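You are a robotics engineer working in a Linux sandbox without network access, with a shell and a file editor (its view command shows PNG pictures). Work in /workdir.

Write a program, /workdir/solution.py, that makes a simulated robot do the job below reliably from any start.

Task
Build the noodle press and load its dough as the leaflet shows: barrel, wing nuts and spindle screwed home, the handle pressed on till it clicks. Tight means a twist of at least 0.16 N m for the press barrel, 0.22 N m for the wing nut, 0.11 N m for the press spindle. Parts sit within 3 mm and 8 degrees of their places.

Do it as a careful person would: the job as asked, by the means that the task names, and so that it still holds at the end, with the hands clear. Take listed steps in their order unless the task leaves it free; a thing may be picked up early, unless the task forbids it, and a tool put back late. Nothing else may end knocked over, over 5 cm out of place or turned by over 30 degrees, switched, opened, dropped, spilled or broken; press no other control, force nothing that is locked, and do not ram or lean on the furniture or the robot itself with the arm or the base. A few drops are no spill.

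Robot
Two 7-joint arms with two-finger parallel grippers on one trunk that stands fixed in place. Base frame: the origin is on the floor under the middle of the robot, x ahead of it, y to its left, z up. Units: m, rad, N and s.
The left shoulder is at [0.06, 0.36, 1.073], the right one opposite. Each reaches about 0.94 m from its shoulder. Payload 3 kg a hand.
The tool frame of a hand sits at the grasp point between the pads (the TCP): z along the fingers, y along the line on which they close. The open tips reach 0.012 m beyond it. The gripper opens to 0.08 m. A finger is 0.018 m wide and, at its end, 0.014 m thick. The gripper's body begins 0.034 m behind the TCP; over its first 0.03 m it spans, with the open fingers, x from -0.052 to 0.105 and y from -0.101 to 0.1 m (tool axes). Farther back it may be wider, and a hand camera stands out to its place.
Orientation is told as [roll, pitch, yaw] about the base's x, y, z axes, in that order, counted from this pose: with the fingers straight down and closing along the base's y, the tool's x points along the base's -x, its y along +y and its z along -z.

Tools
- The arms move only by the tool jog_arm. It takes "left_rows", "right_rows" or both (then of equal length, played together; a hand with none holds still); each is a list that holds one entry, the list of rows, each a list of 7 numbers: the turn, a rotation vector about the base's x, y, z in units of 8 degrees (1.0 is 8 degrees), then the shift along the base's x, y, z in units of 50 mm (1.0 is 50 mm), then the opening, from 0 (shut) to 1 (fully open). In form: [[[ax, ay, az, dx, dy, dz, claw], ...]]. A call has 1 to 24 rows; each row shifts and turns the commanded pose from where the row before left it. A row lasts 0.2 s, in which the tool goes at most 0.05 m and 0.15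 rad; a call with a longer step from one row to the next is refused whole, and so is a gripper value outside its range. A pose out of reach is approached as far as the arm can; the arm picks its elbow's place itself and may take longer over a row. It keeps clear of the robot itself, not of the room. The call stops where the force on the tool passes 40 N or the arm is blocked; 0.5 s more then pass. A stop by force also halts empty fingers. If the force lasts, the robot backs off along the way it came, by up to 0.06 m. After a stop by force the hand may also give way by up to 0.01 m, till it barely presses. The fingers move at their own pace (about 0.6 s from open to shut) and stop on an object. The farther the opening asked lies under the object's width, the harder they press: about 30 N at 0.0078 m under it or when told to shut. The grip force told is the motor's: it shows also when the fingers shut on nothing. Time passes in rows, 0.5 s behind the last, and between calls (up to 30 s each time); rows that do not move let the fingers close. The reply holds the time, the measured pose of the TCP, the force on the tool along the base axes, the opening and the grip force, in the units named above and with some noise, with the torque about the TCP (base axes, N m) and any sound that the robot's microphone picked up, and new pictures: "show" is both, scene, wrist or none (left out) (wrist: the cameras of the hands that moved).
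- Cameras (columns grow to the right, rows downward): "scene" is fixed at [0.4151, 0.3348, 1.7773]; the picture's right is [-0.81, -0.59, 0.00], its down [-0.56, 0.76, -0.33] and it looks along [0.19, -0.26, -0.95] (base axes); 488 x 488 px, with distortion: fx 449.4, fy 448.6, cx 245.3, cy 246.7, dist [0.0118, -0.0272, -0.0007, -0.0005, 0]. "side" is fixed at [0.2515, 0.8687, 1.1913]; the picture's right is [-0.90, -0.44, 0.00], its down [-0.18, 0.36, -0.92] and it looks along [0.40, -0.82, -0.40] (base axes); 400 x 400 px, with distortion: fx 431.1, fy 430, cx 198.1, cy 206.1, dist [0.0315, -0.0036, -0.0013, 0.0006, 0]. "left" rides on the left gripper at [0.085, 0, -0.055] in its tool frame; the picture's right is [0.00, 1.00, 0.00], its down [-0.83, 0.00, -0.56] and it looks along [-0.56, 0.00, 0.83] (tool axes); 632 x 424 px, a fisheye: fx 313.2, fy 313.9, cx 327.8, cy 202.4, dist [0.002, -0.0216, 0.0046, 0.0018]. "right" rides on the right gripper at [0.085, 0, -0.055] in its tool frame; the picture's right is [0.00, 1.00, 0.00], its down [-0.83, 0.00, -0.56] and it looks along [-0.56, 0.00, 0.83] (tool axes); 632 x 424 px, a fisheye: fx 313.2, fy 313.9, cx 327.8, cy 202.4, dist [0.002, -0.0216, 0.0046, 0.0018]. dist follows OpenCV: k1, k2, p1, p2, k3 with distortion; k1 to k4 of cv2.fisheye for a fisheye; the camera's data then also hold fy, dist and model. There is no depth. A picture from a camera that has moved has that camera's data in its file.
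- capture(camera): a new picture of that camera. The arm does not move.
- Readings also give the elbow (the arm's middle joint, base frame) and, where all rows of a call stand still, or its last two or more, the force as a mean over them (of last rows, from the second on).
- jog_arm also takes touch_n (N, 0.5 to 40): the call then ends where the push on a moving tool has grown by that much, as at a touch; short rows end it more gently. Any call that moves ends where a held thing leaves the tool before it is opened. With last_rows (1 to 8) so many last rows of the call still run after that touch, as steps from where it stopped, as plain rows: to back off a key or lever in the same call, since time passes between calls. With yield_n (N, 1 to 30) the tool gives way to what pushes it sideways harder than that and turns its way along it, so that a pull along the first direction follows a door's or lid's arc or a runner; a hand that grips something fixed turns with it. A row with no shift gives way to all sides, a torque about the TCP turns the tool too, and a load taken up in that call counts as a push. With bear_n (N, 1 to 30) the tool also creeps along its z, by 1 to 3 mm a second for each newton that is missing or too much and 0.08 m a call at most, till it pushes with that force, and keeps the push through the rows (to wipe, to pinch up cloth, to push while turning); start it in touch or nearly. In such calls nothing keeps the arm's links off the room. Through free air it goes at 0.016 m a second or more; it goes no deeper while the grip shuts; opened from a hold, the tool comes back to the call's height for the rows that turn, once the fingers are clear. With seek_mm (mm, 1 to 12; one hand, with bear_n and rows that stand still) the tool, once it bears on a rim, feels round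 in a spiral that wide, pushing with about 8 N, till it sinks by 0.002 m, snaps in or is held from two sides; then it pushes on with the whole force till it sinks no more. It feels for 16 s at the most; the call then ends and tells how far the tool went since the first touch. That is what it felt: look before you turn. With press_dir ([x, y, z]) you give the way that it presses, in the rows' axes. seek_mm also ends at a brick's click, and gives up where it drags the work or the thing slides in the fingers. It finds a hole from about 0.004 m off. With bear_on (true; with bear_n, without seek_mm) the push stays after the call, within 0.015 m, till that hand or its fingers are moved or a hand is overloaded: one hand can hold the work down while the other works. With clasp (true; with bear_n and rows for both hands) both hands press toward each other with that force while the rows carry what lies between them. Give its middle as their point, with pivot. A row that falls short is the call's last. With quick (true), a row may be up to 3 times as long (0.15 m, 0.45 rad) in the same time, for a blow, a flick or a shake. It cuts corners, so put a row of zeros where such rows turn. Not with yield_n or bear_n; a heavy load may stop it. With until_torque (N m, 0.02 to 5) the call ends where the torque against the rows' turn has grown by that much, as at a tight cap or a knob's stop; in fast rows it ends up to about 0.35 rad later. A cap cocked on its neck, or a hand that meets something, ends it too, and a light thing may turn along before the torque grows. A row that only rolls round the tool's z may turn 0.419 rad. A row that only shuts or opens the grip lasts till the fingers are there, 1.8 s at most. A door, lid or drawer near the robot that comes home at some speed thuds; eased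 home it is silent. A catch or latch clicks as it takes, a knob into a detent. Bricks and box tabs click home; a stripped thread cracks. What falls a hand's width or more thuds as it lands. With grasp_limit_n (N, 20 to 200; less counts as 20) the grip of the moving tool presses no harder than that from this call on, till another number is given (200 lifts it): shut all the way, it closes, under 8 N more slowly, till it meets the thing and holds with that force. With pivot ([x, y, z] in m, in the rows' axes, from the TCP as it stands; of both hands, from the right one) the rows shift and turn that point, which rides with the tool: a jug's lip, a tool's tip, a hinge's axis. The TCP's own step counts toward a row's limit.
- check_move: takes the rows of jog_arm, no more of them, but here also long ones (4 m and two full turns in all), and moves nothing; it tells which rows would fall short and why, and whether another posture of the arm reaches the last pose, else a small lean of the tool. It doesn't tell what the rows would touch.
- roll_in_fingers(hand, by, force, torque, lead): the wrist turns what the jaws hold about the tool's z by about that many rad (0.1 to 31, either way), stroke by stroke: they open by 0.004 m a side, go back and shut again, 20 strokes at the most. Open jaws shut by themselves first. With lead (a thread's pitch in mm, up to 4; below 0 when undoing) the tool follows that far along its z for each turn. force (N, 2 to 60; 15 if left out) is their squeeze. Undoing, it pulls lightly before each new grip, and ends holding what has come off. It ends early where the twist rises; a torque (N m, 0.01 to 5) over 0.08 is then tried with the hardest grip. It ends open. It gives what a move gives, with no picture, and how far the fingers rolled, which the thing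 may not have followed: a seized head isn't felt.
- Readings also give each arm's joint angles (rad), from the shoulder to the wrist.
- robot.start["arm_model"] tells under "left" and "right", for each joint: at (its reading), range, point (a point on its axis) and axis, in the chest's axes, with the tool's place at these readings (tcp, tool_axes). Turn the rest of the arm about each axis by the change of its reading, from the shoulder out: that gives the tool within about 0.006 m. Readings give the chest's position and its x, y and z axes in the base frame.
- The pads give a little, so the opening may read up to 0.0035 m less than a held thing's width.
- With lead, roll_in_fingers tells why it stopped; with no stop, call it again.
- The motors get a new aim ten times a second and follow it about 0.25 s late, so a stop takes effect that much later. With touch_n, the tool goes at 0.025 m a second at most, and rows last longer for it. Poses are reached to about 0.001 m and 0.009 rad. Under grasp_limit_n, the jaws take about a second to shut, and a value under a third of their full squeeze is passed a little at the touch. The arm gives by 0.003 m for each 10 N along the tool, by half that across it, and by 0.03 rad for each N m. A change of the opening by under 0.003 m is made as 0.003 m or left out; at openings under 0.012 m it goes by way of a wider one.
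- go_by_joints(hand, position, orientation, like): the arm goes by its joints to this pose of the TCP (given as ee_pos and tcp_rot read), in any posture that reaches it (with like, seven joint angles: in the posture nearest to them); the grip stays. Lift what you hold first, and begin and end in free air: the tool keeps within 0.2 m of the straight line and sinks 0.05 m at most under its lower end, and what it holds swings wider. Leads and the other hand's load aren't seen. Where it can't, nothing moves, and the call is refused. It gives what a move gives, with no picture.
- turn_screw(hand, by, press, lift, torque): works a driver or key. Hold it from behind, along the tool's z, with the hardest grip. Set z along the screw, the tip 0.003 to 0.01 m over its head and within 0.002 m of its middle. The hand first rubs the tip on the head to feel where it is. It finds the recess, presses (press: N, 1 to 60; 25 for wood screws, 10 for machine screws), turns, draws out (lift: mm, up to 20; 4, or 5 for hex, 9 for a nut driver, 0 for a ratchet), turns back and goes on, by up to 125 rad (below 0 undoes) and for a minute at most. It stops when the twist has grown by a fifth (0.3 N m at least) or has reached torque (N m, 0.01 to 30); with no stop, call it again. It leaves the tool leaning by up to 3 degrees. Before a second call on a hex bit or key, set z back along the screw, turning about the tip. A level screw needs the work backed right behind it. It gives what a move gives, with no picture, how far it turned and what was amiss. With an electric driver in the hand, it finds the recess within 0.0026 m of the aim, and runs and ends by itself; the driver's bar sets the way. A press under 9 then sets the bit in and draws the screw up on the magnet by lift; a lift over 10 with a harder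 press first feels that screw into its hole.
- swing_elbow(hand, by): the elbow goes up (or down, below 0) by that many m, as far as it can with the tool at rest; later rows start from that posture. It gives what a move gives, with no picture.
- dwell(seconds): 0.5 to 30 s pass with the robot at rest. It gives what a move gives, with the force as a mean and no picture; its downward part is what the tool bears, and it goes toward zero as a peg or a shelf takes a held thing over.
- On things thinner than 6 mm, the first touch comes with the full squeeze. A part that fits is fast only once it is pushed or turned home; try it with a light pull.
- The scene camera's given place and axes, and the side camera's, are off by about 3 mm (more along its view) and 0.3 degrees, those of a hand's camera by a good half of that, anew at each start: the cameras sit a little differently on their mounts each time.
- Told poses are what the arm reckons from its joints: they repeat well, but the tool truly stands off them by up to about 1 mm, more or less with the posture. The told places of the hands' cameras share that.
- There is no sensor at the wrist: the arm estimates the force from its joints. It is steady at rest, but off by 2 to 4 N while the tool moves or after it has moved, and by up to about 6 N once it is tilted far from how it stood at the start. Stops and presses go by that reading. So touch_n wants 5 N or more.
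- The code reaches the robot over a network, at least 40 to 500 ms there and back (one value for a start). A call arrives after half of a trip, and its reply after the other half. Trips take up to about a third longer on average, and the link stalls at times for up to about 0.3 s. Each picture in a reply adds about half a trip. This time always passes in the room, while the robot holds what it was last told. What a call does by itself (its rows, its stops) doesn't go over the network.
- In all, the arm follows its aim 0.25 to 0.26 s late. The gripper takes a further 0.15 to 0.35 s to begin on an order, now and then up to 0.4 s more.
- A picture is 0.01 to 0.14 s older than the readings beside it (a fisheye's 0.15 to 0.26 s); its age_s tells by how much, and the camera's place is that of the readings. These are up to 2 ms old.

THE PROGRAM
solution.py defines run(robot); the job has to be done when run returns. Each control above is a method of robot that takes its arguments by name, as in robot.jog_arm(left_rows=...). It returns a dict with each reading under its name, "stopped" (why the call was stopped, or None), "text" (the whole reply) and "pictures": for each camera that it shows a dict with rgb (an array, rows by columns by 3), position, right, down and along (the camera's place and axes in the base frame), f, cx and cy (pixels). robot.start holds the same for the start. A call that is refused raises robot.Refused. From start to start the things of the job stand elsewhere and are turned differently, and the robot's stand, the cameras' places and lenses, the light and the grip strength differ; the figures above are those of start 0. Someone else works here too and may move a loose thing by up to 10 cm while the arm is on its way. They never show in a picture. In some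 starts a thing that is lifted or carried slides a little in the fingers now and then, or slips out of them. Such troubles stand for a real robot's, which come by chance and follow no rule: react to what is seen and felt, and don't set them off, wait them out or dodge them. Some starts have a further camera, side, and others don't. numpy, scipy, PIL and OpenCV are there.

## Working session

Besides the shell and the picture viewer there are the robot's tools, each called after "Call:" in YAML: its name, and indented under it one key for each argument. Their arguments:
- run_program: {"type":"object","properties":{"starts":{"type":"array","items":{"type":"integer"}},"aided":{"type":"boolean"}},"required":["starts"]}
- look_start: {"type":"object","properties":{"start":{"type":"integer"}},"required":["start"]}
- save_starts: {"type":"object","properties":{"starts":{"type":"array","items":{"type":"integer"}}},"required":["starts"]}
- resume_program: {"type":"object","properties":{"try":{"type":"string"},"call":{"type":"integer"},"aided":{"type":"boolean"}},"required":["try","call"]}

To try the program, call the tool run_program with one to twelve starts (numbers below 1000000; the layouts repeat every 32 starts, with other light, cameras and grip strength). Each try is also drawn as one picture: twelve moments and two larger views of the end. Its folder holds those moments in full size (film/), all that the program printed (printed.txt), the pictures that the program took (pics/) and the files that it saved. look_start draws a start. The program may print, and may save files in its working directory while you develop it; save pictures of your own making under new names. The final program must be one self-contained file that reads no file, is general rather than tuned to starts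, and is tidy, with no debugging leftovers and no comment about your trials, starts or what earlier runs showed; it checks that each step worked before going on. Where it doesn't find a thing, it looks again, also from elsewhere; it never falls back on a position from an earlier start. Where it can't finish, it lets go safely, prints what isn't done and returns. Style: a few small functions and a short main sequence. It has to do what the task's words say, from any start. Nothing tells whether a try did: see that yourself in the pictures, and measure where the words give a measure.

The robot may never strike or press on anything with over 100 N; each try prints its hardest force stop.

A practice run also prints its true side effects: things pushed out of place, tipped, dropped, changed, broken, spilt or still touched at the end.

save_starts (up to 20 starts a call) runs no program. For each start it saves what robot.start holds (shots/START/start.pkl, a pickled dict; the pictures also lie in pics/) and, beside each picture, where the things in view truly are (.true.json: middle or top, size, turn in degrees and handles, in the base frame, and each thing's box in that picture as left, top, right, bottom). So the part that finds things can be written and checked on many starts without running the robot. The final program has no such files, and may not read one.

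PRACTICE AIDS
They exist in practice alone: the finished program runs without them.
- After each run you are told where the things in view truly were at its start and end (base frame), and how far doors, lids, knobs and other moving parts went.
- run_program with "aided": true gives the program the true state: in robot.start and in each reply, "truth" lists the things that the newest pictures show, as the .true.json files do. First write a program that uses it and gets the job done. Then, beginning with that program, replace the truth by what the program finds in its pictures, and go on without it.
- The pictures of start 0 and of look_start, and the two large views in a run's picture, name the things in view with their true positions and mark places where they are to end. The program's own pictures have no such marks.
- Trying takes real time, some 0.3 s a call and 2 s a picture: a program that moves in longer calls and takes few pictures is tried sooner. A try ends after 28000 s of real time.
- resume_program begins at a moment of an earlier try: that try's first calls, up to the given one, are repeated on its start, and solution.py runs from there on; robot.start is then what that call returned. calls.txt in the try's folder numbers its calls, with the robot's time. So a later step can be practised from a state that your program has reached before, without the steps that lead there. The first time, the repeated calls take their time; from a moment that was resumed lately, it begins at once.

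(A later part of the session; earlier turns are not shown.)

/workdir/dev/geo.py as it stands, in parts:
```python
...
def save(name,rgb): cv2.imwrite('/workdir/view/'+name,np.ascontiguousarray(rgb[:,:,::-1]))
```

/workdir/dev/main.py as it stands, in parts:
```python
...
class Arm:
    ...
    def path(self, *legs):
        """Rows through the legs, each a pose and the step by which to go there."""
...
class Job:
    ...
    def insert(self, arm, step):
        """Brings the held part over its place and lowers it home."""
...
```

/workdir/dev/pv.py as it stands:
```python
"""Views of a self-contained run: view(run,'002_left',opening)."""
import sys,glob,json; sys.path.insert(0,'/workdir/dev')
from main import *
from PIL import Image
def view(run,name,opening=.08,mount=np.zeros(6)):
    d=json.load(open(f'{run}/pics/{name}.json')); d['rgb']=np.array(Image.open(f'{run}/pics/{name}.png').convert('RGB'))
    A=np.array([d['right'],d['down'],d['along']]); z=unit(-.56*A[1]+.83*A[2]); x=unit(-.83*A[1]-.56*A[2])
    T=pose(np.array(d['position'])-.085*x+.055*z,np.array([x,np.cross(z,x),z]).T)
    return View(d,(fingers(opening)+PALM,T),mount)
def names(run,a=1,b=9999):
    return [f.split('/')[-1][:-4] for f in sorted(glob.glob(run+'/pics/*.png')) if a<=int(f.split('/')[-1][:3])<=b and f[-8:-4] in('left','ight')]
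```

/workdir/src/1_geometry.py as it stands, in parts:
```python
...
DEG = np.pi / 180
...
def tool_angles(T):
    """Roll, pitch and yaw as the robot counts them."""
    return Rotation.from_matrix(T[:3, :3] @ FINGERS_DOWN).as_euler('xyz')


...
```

Call:
run_program:
  starts: [483,487,490,495,502,507,509,511]

```text
start 483: the program ran to its end; ended at 562 s after 246 calls; force stops 0; side effects: none; picture: runs/045_start483/film.png
truly, at the start (base frame, m): press stand middle [0.721, 0.039, 0.832], turned -86.0 degrees; noodle bowl middle [0.659, 0.361, 0.762], turned -88.0 degrees; barrel cradle middle [0.512, 0.283, 0.762], turned 63.0 degrees; noodle disc middle [0.563, 0.194, 0.755], turned -88.0 degrees; press piston middle [0.55, -0.335, 0.758], turned -90.0 degrees; press bridge middle [0.554, 0.128, 0.758], turned 163.0 degrees; dough lump middle [0.55, -0.167, 0.756], turned -90.0 degrees; spacer tube middle [0.745, -0.16, 0.789], turned -90.0 degrees; dough lump middle [0.55, -0.242, 0.756], turned -90.0 degrees; spacer tube middle [0.745, -0.215, 0.789], turned -90.0 degrees; press barrel middle [0.659, 0.226, 0.774], turned -88.0 degrees; wing nut middle [0.64, -0.165, 0.754], turned -90.0 degrees; wing nut middle [0.64, -0.33, 0.754], turned -90.0 degrees; press spindle middle [0.665, -0.255, 0.782], turned -90.0 degrees; press handle middle [0.745, -0.305, 0.753], turned -90.0 degrees; blue tray middle [0.644, 0.285, 0.746], turned -88.0 degrees
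truly, at the end (base frame, m): press stand middle [0.71, 0.006, 0.832], turned -86.0 degrees; noodle bowl middle [0.71, 0.005, 0.77], turned -135.0 degrees; barrel cradle middle [0.71, 0.006, 0.809], turned 93.0 degrees; noodle disc middle [0.608, 0.183, 0.746], turned -118.0 degrees; press piston middle [0.55, -0.335, 0.758], turned -90.0 degrees; press bridge middle [0.546, 0.113, 0.755], turned 161.0 degrees; dough lump middle [0.55, -0.167, 0.756], turned -90.0 degrees; spacer tube middle [0.745, -0.16, 0.789], turned -90.0 degrees; dough lump middle [0.55, -0.242, 0.756], turned -90.0 degrees; spacer tube middle [0.745, -0.215, 0.789], turned -90.0 degrees; press barrel middle [0.659, 0.226, 0.774], turned -88.0 degrees; wing nut middle [0.64, -0.165, 0.754], turned -90.0 degrees; wing nut middle [0.64, -0.33, 0.754], turned -90.0 degrees; press spindle middle [0.665, -0.255, 0.782], turned -90.0 degrees; press handle middle [0.745, -0.305, 0.753], turned -90.0 degrees; red tray middle [0.645, -0.25, 0.755], turned -90.0 degrees
Looking again: the disc slipped.
Looking again: the disc was missed.
Looking again: the disc was missed.
Looking again: the disc was missed.
Stopped: the disc was missed. Not done: disc in the cradle, barrel screwed in, first lump of dough, second lump of dough, piston on the dough, first spacer, second spacer, bridge over the posts, first wing nut screwed on, second wing nut screwed on, spindle screwed in, handle pressed on.

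start 487: the program ran to its end; ended at 967 s after 401 calls; force stops 0; side effects: none; picture: runs/045_start487/film.png
truly, at the start (base frame, m): press stand middle [0.559, 0.067, 0.832], turned -75.0 degrees; noodle bowl middle [0.53, 0.425, 0.762], turned -89.0 degrees; barrel cradle middle [0.387, 0.096, 0.749], turned -166.0 degrees; noodle disc middle [0.428, 0.261, 0.755], turned -89.0 degrees; press piston middle [0.412, -0.294, 0.758], turned -87.0 degrees; press bridge middle [0.694, 0.447, 0.757], turned -143.0 degrees; dough lump middle [0.404, -0.126, 0.756], turned -87.0 degrees; spacer tube middle [0.598, -0.11, 0.789], turned -87.0 degrees; dough lump middle [0.407, -0.201, 0.756], turned -87.0 degrees; spacer tube middle [0.601, -0.165, 0.789], turned -87.0 degrees; press barrel middle [0.525, 0.29, 0.774], turned -89.0 degrees; wing nut middle [0.494, -0.12, 0.754], turned -87.0 degrees; wing nut middle [0.501, -0.284, 0.754], turned -87.0 degrees; press spindle middle [0.523, -0.208, 0.782], turned -87.0 degrees; press handle middle [0.605, -0.254, 0.753], turned -87.0 degrees; red tray middle [0.503, -0.204, 0.755], turned -87.0 degrees
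truly, at the end (base frame, m): press stand middle [0.558, 0.067, 0.832], turned -74.0 degrees; noodle bowl middle [0.559, 0.066, 0.77], turned -123.0 degrees; barrel cradle middle [0.558, 0.066, 0.809], turned -73.0 degrees; noodle disc middle [0.559, 0.066, 0.81], turned -98.0 degrees; press piston middle [0.559, 0.066, 0.874], turned -36.0 degrees; press bridge middle [0.558, 0.068, 0.907], turned 106.0 degrees; dough lump middle [0.557, 0.068, 0.848], turned -64.0 degrees; spacer tube middle [0.576, 0.01, 0.853], turned -81.0 degrees; dough lump middle [0.56, 0.065, 0.824], turned -56.0 degrees; spacer tube middle [0.541, 0.125, 0.853], turned -57.0 degrees; press barrel middle [0.558, 0.066, 0.842], turned -142.0 degrees; wing nut middle [0.575, 0.009, 0.918], turned -19.0 degrees; wing nut middle [0.541, 0.124, 0.918], turned 80.0 degrees; press spindle middle [0.558, 0.068, 0.928], turned 84.0 degrees; press handle middle [0.558, 0.068, 0.961], turned -74.0 degrees; blue tray middle [0.513, 0.35, 0.746], turned -89.0 degrees
Looking again: the dough slipped.
The press is built and loaded.

start 490: the program ran to its end; ended at 958 s after 385 calls; force stops 0; side effects: none; picture: runs/045_start490/film.png
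truly, at the start (base frame, m): press stand middle [0.669, 0.056, 0.832], turned -98.0 degrees; noodle bowl middle [0.675, 0.408, 0.762], turned -95.0 degrees; barrel cradle middle [0.538, 0.476, 0.762], turned 175.0 degrees; noodle disc middle [0.559, 0.254, 0.755], turned -95.0 degrees; press piston middle [0.55, -0.285, 0.758], turned -90.0 degrees; press bridge middle [0.774, 0.267, 0.762], turned -106.0 degrees; dough lump middle [0.55, -0.117, 0.756], turned -90.0 degrees; spacer tube middle [0.745, -0.11, 0.789], turned -90.0 degrees; dough lump middle [0.55, -0.192, 0.756], turned -90.0 degrees; spacer tube middle [0.745, -0.165, 0.789], turned -90.0 degrees; press barrel middle [0.658, 0.274, 0.774], turned -95.0 degrees; wing nut middle [0.64, -0.115, 0.754], turned -90.0 degrees; wing nut middle [0.64, -0.28, 0.754], turned -90.0 degrees; press spindle middle [0.665, -0.205, 0.782], turned -90.0 degrees; press handle middle [0.745, -0.255, 0.753], turned -90.0 degrees; red tray middle [0.645, -0.2, 0.755], turned -90.0 degrees
truly, at the end (base frame, m): press stand middle [0.665, 0.041, 0.832], turned -100.0 degrees; noodle bowl middle [0.665, 0.042, 0.77], turned -151.0 degrees; barrel cradle middle [0.665, 0.041, 0.809], turned 81.0 degrees; noodle disc middle [0.666, 0.04, 0.81], turned -134.0 degrees; press piston middle [0.665, 0.04, 0.874], turned -65.0 degrees; press bridge middle [0.666, 0.042, 0.907], turned -99.0 degrees; dough lump middle [0.665, 0.041, 0.848], turned -85.0 degrees; spacer tube middle [0.655, -0.017, 0.853], turned -70.0 degrees; dough lump middle [0.665, 0.041, 0.824], turned -75.0 degrees; spacer tube middle [0.676, 0.1, 0.853], turned -64.0 degrees; press barrel middle [0.665, 0.041, 0.842], turned -174.0 degrees; wing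 nut middle [0.655, -0.018, 0.918], turned -72.0 degrees; wing nut middle [0.676, 0.101, 0.918], turned 107.0 degrees; press spindle middle [0.666, 0.042, 0.928], turned 81.0 degrees; press handle middle [0.666, 0.042, 0.961], turned -101.0 degrees; blue tray middle [0.651, 0.335, 0.746], turned -95.0 degrees
The press is built and loaded.

start 495: the program ran to its end; ended at 937 s after 389 calls; force stops 0; side effects: none; picture: runs/045_start495/film.png
truly, at the start (base frame, m): press stand middle [0.611, 0.08, 0.832], turned -96.0 degrees; noodle bowl middle [0.621, 0.421, 0.762], turned -82.0 degrees; barrel cradle middle [0.484, 0.202, 0.761], turned -82.0 degrees; noodle disc middle [0.542, 0.245, 0.755], turned -82.0 degrees; press piston middle [0.492, -0.28, 0.758], turned -95.0 degrees; press bridge middle [0.73, 0.408, 0.762], turned -69.0 degrees; dough lump middle [0.507, -0.113, 0.756], turned -95.0 degrees; spacer tube middle [0.702, -0.123, 0.789], turned -95.0 degrees; dough lump middle [0.5, -0.188, 0.756], turned -95.0 degrees; spacer tube middle [0.697, -0.178, 0.789], turned -95.0 degrees; press barrel middle [0.634, 0.286, 0.774], turned -82.0 degrees; wing nut middle [0.597, -0.119, 0.754], turned -95.0 degrees; wing nut middle [0.583, -0.283, 0.754], turned -95.0 degrees; press spindle middle [0.614, -0.211, 0.782], turned -95.0 degrees; press handle middle [0.689, -0.267, 0.753], turned -95.0 degrees; blue tray middle [0.614, 0.344, 0.746], turned -82.0 degrees
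truly, at the end (base frame, m): press stand middle [0.612, 0.078, 0.832], turned -98.0 degrees; noodle bowl middle [0.612, 0.078, 0.77], turned -149.0 degrees; barrel cradle middle [0.612, 0.077, 0.809], turned -97.0 degrees; noodle disc middle [0.613, 0.077, 0.81], turned -129.0 degrees; press piston middle [0.612, 0.078, 0.874], turned -68.0 degrees; press bridge middle [0.612, 0.078, 0.907], turned -98.0 degrees; dough lump middle [0.611, 0.077, 0.848], turned -87.0 degrees; spacer tube middle [0.605, 0.019, 0.853], turned -82.0 degrees; dough lump middle [0.613, 0.079, 0.824], turned -83.0 degrees; spacer tube middle [0.621, 0.137, 0.853], turned -59.0 degrees; press barrel middle [0.612, 0.077, 0.842], turned -157.0 degrees; wing nut middle [0.621, 0.137, 0.918], turned -25.0 degrees; wing nut middle [0.604, 0.019, 0.918], turned -82.0 degrees; press spindle middle [0.612, 0.078, 0.928], turned 80.0 degrees; press handle middle [0.612, 0.078, 0.961], turned -98.0 degrees; blue tray middle [0.614, 0.344, 0.746], turned -82.0 degrees
Looking again: the dough slipped.
The press is built and loaded.

start 502: the program ran to its end; ended at 1020 s after 362 calls; force stops 0; side effects: none; picture: runs/045_start502/film.png
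truly, at the start (base frame, m): press stand middle [0.667, 0.061, 0.832], turned -81.0 degrees; noodle bowl middle [0.62, 0.413, 0.762], turned -89.0 degrees; barrel cradle middle [0.485, 0.138, 0.749], turned 5.0 degrees; noodle disc middle [0.521, 0.248, 0.755], turned -89.0 degrees; press piston middle [0.504, -0.287, 0.758], turned -90.0 degrees; press bridge middle [0.774, 0.454, 0.758], turned 158.0 degrees; dough lump middle [0.506, -0.119, 0.756], turned -90.0 degrees; spacer tube middle [0.701, -0.113, 0.789], turned -90.0 degrees; dough lump middle [0.505, -0.194, 0.756], turned -90.0 degrees; spacer tube middle [0.7, -0.168, 0.789], turned -90.0 degrees; press barrel middle [0.617, 0.278, 0.774], turned -89.0 degrees; wing nut middle [0.596, -0.117, 0.754], turned -90.0 degrees; wing nut middle [0.594, -0.282, 0.754], turned -90.0 degrees; press spindle middle [0.62, -0.208, 0.782], turned -90.0 degrees; press handle middle [0.7, -0.258, 0.753], turned -90.0 degrees; red tray middle [0.6, -0.202, 0.755], turned -90.0 degrees
truly, at the end (base frame, m): press stand middle [0.667, 0.061, 0.832], turned -82.0 degrees; noodle bowl middle [0.668, 0.06, 0.77], turned -132.0 degrees; barrel cradle middle [0.667, 0.061, 0.809], turned -82.0 degrees; noodle disc middle [0.668, 0.059, 0.81], turned -115.0 degrees; press piston middle [0.667, 0.06, 0.874], turned -48.0 degrees; press bridge middle [0.668, 0.062, 0.907], turned 98.0 degrees; dough lump middle [0.667, 0.063, 0.848], turned -68.0 degrees; spacer tube middle [0.676, 0.001, 0.853], turned -87.0 degrees; dough lump middle [0.667, 0.061, 0.824], turned -58.0 degrees; spacer tube middle [0.66, 0.121, 0.853], turned -66.0 degrees; press barrel middle [0.667, 0.061, 0.842], turned -151.0 degrees; wing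 nut middle [0.659, 0.12, 0.918], turned -25.0 degrees; wing nut middle [0.675, 0.002, 0.918], turned 102.0 degrees; press spindle middle [0.668, 0.062, 0.928], turned 80.0 degrees; press handle middle [0.668, 0.062, 0.961], turned -82.0 degrees; blue tray middle [0.604, 0.338, 0.746], turned -89.0 degrees
The press is built and loaded.

start 507: the program ran to its end; ended at 946 s after 381 calls; force stops 0; side effects: none; picture: runs/045_start507/film.png
truly, at the start (base frame, m): press stand middle [0.675, 0.051, 0.832], turned -88.0 degrees; noodle bowl middle [0.632, 0.388, 0.762], turned -97.0 degrees; barrel cradle middle [0.456, 0.43, 0.759], turned 86.0 degrees; noodle disc middle [0.51, 0.239, 0.755], turned -97.0 degrees; press piston middle [0.5, -0.285, 0.758], turned -90.0 degrees; press bridge middle [0.749, 0.413, 0.762], turned -88.0 degrees; dough lump middle [0.5, -0.117, 0.756], turned -90.0 degrees; spacer tube middle [0.695, -0.11, 0.789], turned -90.0 degrees; dough lump middle [0.5, -0.192, 0.756], turned -90.0 degrees; spacer tube middle [0.695, -0.165, 0.789], turned -90.0 degrees; press barrel middle [0.609, 0.255, 0.774], turned -97.0 degrees; wing nut middle [0.59, -0.115, 0.754], turned -90.0 degrees; wing nut middle [0.59, -0.28, 0.754], turned -90.0 degrees; press spindle middle [0.615, -0.205, 0.782], turned -90.0 degrees; press handle middle [0.695, -0.255, 0.753], turned -90.0 degrees; blue tray middle [0.605, 0.316, 0.746], turned -97.0 degrees
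truly, at the end (base frame, m): press stand middle [0.675, 0.042, 0.832], turned -86.0 degrees; noodle bowl middle [0.674, 0.042, 0.77], turned -133.0 degrees; barrel cradle middle [0.675, 0.042, 0.809], turned 94.0 degrees; noodle disc middle [0.675, 0.041, 0.81], turned -123.0 degrees; press piston middle [0.674, 0.042, 0.874], turned -51.0 degrees; press bridge middle [0.675, 0.043, 0.907], turned -86.0 degrees; dough lump middle [0.677, 0.042, 0.848], turned -76.0 degrees; spacer tube middle [0.679, -0.017, 0.853], turned -92.0 degrees; dough lump middle [0.676, 0.042, 0.824], turned -67.0 degrees; spacer tube middle [0.671, 0.103, 0.853], turned -63.0 degrees; press barrel middle [0.675, 0.042, 0.842], turned -162.0 degrees; wing nut middle [0.671, 0.102, 0.918], turned -21.0 degrees; wing nut middle [0.679, -0.018, 0.918], turned 100.0 degrees; press spindle middle [0.675, 0.043, 0.928], turned 78.0 degrees; press handle middle [0.675, 0.043, 0.961], turned -86.0 degrees; blue tray middle [0.605, 0.316, 0.746], turned -97.0 degrees
The press is built and loaded.

start 509: the program ran to its end; ended at 1212 s after 505 calls; force stops 0; side effects: none; picture: runs/045_start509/film.png
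truly, at the start (base frame, m): press stand middle [0.633, 0.069, 0.832], turned -70.0 degrees; noodle bowl middle [0.597, 0.419, 0.762], turned -81.0 degrees; barrel cradle middle [0.501, 0.369, 0.762], turned -81.0 degrees; noodle disc middle [0.52, 0.243, 0.755], turned -81.0 degrees; press piston middle [0.5, -0.285, 0.758], turned -90.0 degrees; press bridge middle [0.734, 0.435, 0.758], turned 93.0 degrees; dough lump middle [0.5, -0.117, 0.756], turned -90.0 degrees; spacer tube middle [0.695, -0.11, 0.789], turned -90.0 degrees; dough lump middle [0.5, -0.192, 0.756], turned -90.0 degrees; spacer tube middle [0.695, -0.165, 0.789], turned -90.0 degrees; press barrel middle [0.611, 0.285, 0.774], turned -81.0 degrees; wing nut middle [0.59, -0.115, 0.754], turned -90.0 degrees; wing nut middle [0.59, -0.28, 0.754], turned -90.0 degrees; press spindle middle [0.615, -0.205, 0.782], turned -90.0 degrees; press handle middle [0.695, -0.255, 0.753], turned -90.0 degrees; blue tray middle [0.591, 0.342, 0.746], turned -81.0 degrees
truly, at the end (base frame, m): press stand middle [0.654, 0.104, 0.832], turned -53.0 degrees; noodle bowl middle [0.655, 0.104, 0.77], turned -104.0 degrees; barrel cradle middle [0.654, 0.104, 0.809], turned -53.0 degrees; noodle disc middle [0.655, 0.104, 0.81], turned -85.0 degrees; press piston middle [0.654, 0.104, 0.874], turned -10.0 degrees; press bridge middle [0.654, 0.105, 0.907], turned 127.0 degrees; dough lump middle [0.653, 0.106, 0.848], turned -32.0 degrees; spacer tube middle [0.691, 0.057, 0.853], turned -62.0 degrees; dough lump middle [0.653, 0.106, 0.824], turned -28.0 degrees; spacer tube middle [0.618, 0.152, 0.853], turned -39.0 degrees; press barrel middle [0.654, 0.104, 0.842], turned -77.0 degrees; wing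 nut middle [0.618, 0.151, 0.918], turned 11.0 degrees; wing nut middle [0.691, 0.056, 0.918], turned -56.0 degrees; press spindle middle [0.654, 0.105, 0.928], turned 85.0 degrees; press handle middle [0.654, 0.105, 0.961], turned -52.0 degrees; blue tray middle [0.591, 0.342, 0.746], turned -81.0 degrees
Looking again: the dough is not where it was seen.
Looking again: the nut slipped.
Looking again: the nut was lost while turning it.
Looking again: the nut needs another grip.
The press is built and loaded.

start 511: the program ran to its end; ended at 945 s after 359 calls; force stops 0; side effects: none; picture: runs/045_start511/film.png
truly, at the start (base frame, m): press stand middle [0.57, 0.053, 0.832], turned -81.0 degrees; noodle bowl middle [0.522, 0.394, 0.762], turned -94.0 degrees; barrel cradle middle [0.402, 0.443, 0.762], turned 114.0 degrees; noodle disc middle [0.406, 0.239, 0.755], turned -94.0 degrees; press piston middle [0.4, -0.285, 0.758], turned -90.0 degrees; press bridge middle [0.623, 0.333, 0.762], turned -99.0 degrees; dough lump middle [0.4, -0.117, 0.756], turned -90.0 degrees; spacer tube middle [0.595, -0.11, 0.789], turned -90.0 degrees; dough lump middle [0.4, -0.192, 0.756], turned -90.0 degrees; spacer tube middle [0.595, -0.165, 0.789], turned -90.0 degrees; press barrel middle [0.505, 0.259, 0.774], turned -94.0 degrees; wing nut middle [0.49, -0.115, 0.754], turned -90.0 degrees; wing nut middle [0.49, -0.28, 0.754], turned -90.0 degrees; press spindle middle [0.515, -0.205, 0.782], turned -90.0 degrees; press handle middle [0.595, -0.255, 0.753], turned -90.0 degrees; red tray middle [0.495, -0.2, 0.755], turned -90.0 degrees
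truly, at the end (base frame, m): press stand middle [0.57, 0.053, 0.832], turned -82.0 degrees; noodle bowl middle [0.57, 0.054, 0.77], turned -137.0 degrees; barrel cradle middle [0.57, 0.053, 0.809], turned 99.0 degrees; noodle disc middle [0.571, 0.053, 0.81], turned -111.0 degrees; press piston middle [0.57, 0.053, 0.874], turned -57.0 degrees; press bridge middle [0.57, 0.054, 0.907], turned -81.0 degrees; dough lump middle [0.57, 0.051, 0.848], turned -71.0 degrees; spacer tube middle [0.579, -0.006, 0.853], turned -86.0 degrees; dough lump middle [0.571, 0.052, 0.824], turned -67.0 degrees; spacer tube middle [0.561, 0.113, 0.853], turned -58.0 degrees; press barrel middle [0.57, 0.053, 0.842], turned -150.0 degrees; wing nut middle [0.579, -0.006, 0.918], turned -19.0 degrees; wing nut middle [0.561, 0.112, 0.918], turned 108.0 degrees; press spindle middle [0.57, 0.054, 0.928], turned 81.0 degrees; press handle middle [0.57, 0.054, 0.961], turned -82.0 degrees; blue tray middle [0.498, 0.32, 0.746], turned -94.0 degrees
The press is built and loaded.
```

```bash
cd /workdir; python3 - <<'EOF'
import sys; sys.path.insert(0,'/workdir/dev')
from pv import *
run='/workdir/runs/045_start483'; N=names(run,60); T=[]
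for n in N:
    v=view(run,n); p=v.hand[1][:3,3]
    if p[2]<.9 and n[4:]=='left' and norm(p[:2]-[.59,.19])<.07:
        print(n,(p*1000).round(),(tool_angles(v.hand[1])/DEG).round()); im=v.picture['rgb'][:, 104:528].copy(); cv2.putText(im,n,(5,18),0,.6,(255,255,0),2); T.append(im)
T=T[:6]
while len(T)<6: T.append(0*T[0])
Image.fromarray(np.vstack([np.hstack(T[:3]),np.hstack(T[3:6])])).save('view/v483.png')
EOF
```

```text
115_left [566. 192. 794.] [-0. -0. 20.]
119_left [572. 199. 791.] [ -0.  -0. -20.]
124_left [564. 193. 804.] [-0. -0. 45.]
168_left [616. 156. 806.] [  0.  10. -90.]
195_left [615. 157. 805.] [  -0.   10. -105.]
199_left [615. 155. 795.] [  0.  -0. -85.]
240_left [616. 157. 806.] [  0. -20.  20.]
280_left [615. 157. 806.] [  -0.   20. -165.]
```

View /workdir/view/v483.png

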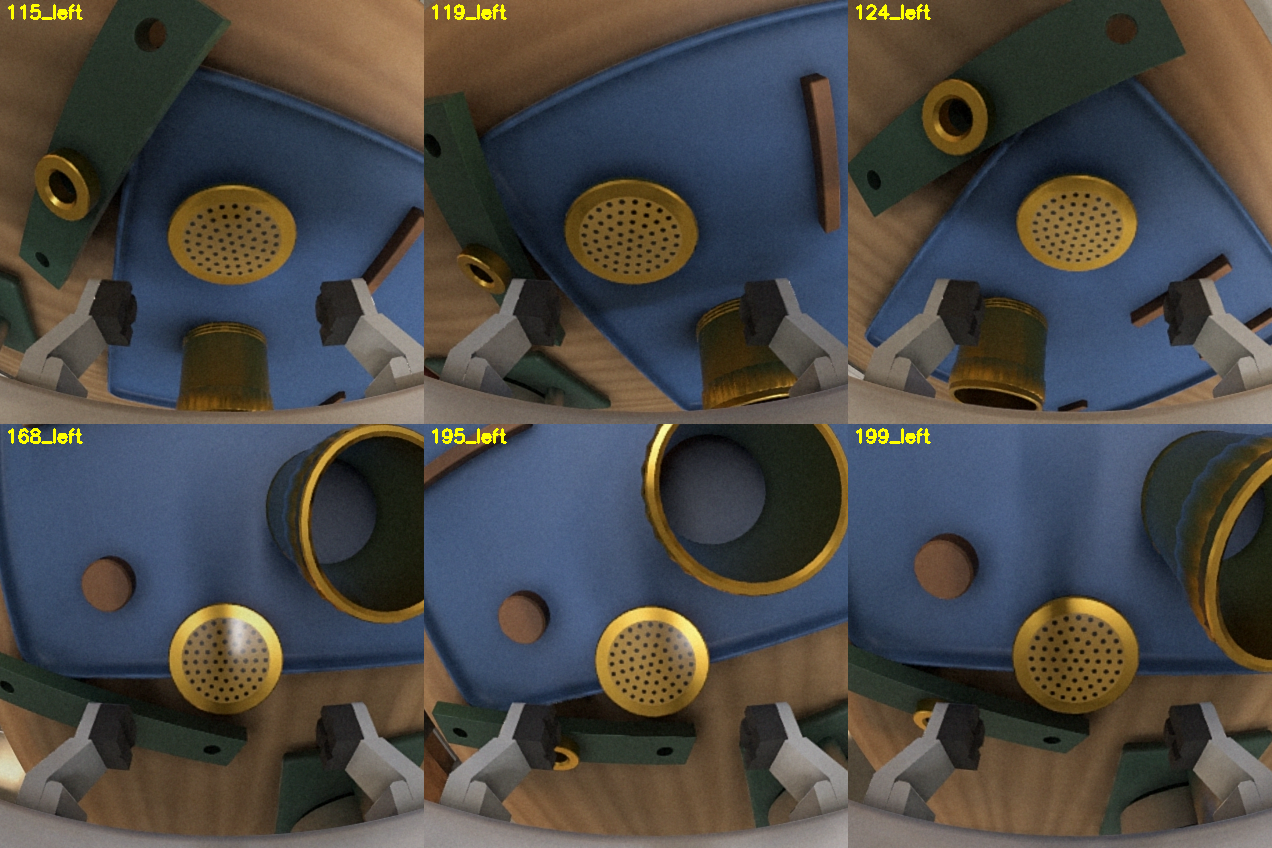

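View /workdir/runs/045_start509/film.png

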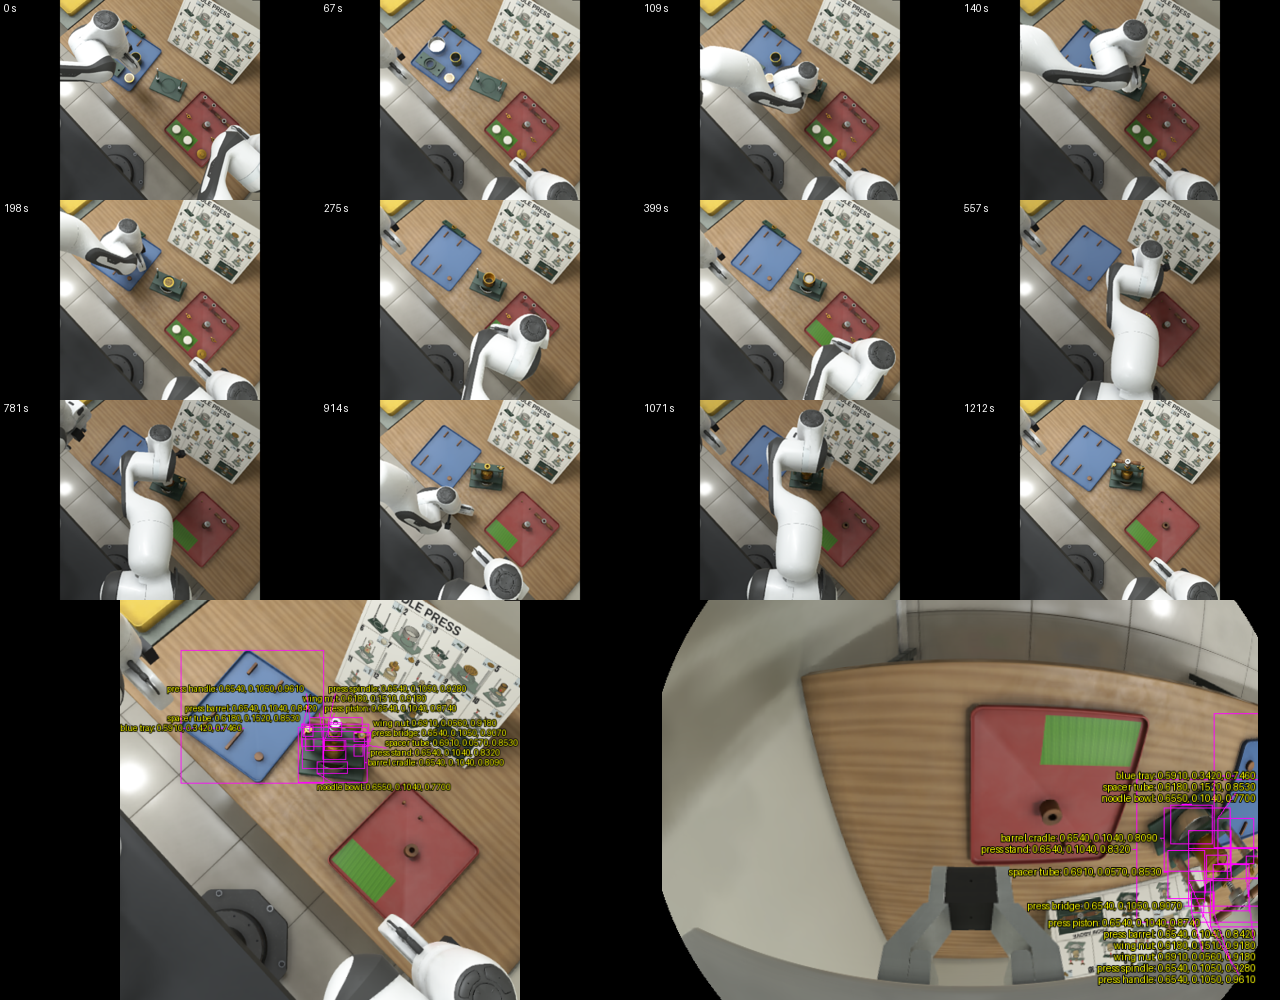

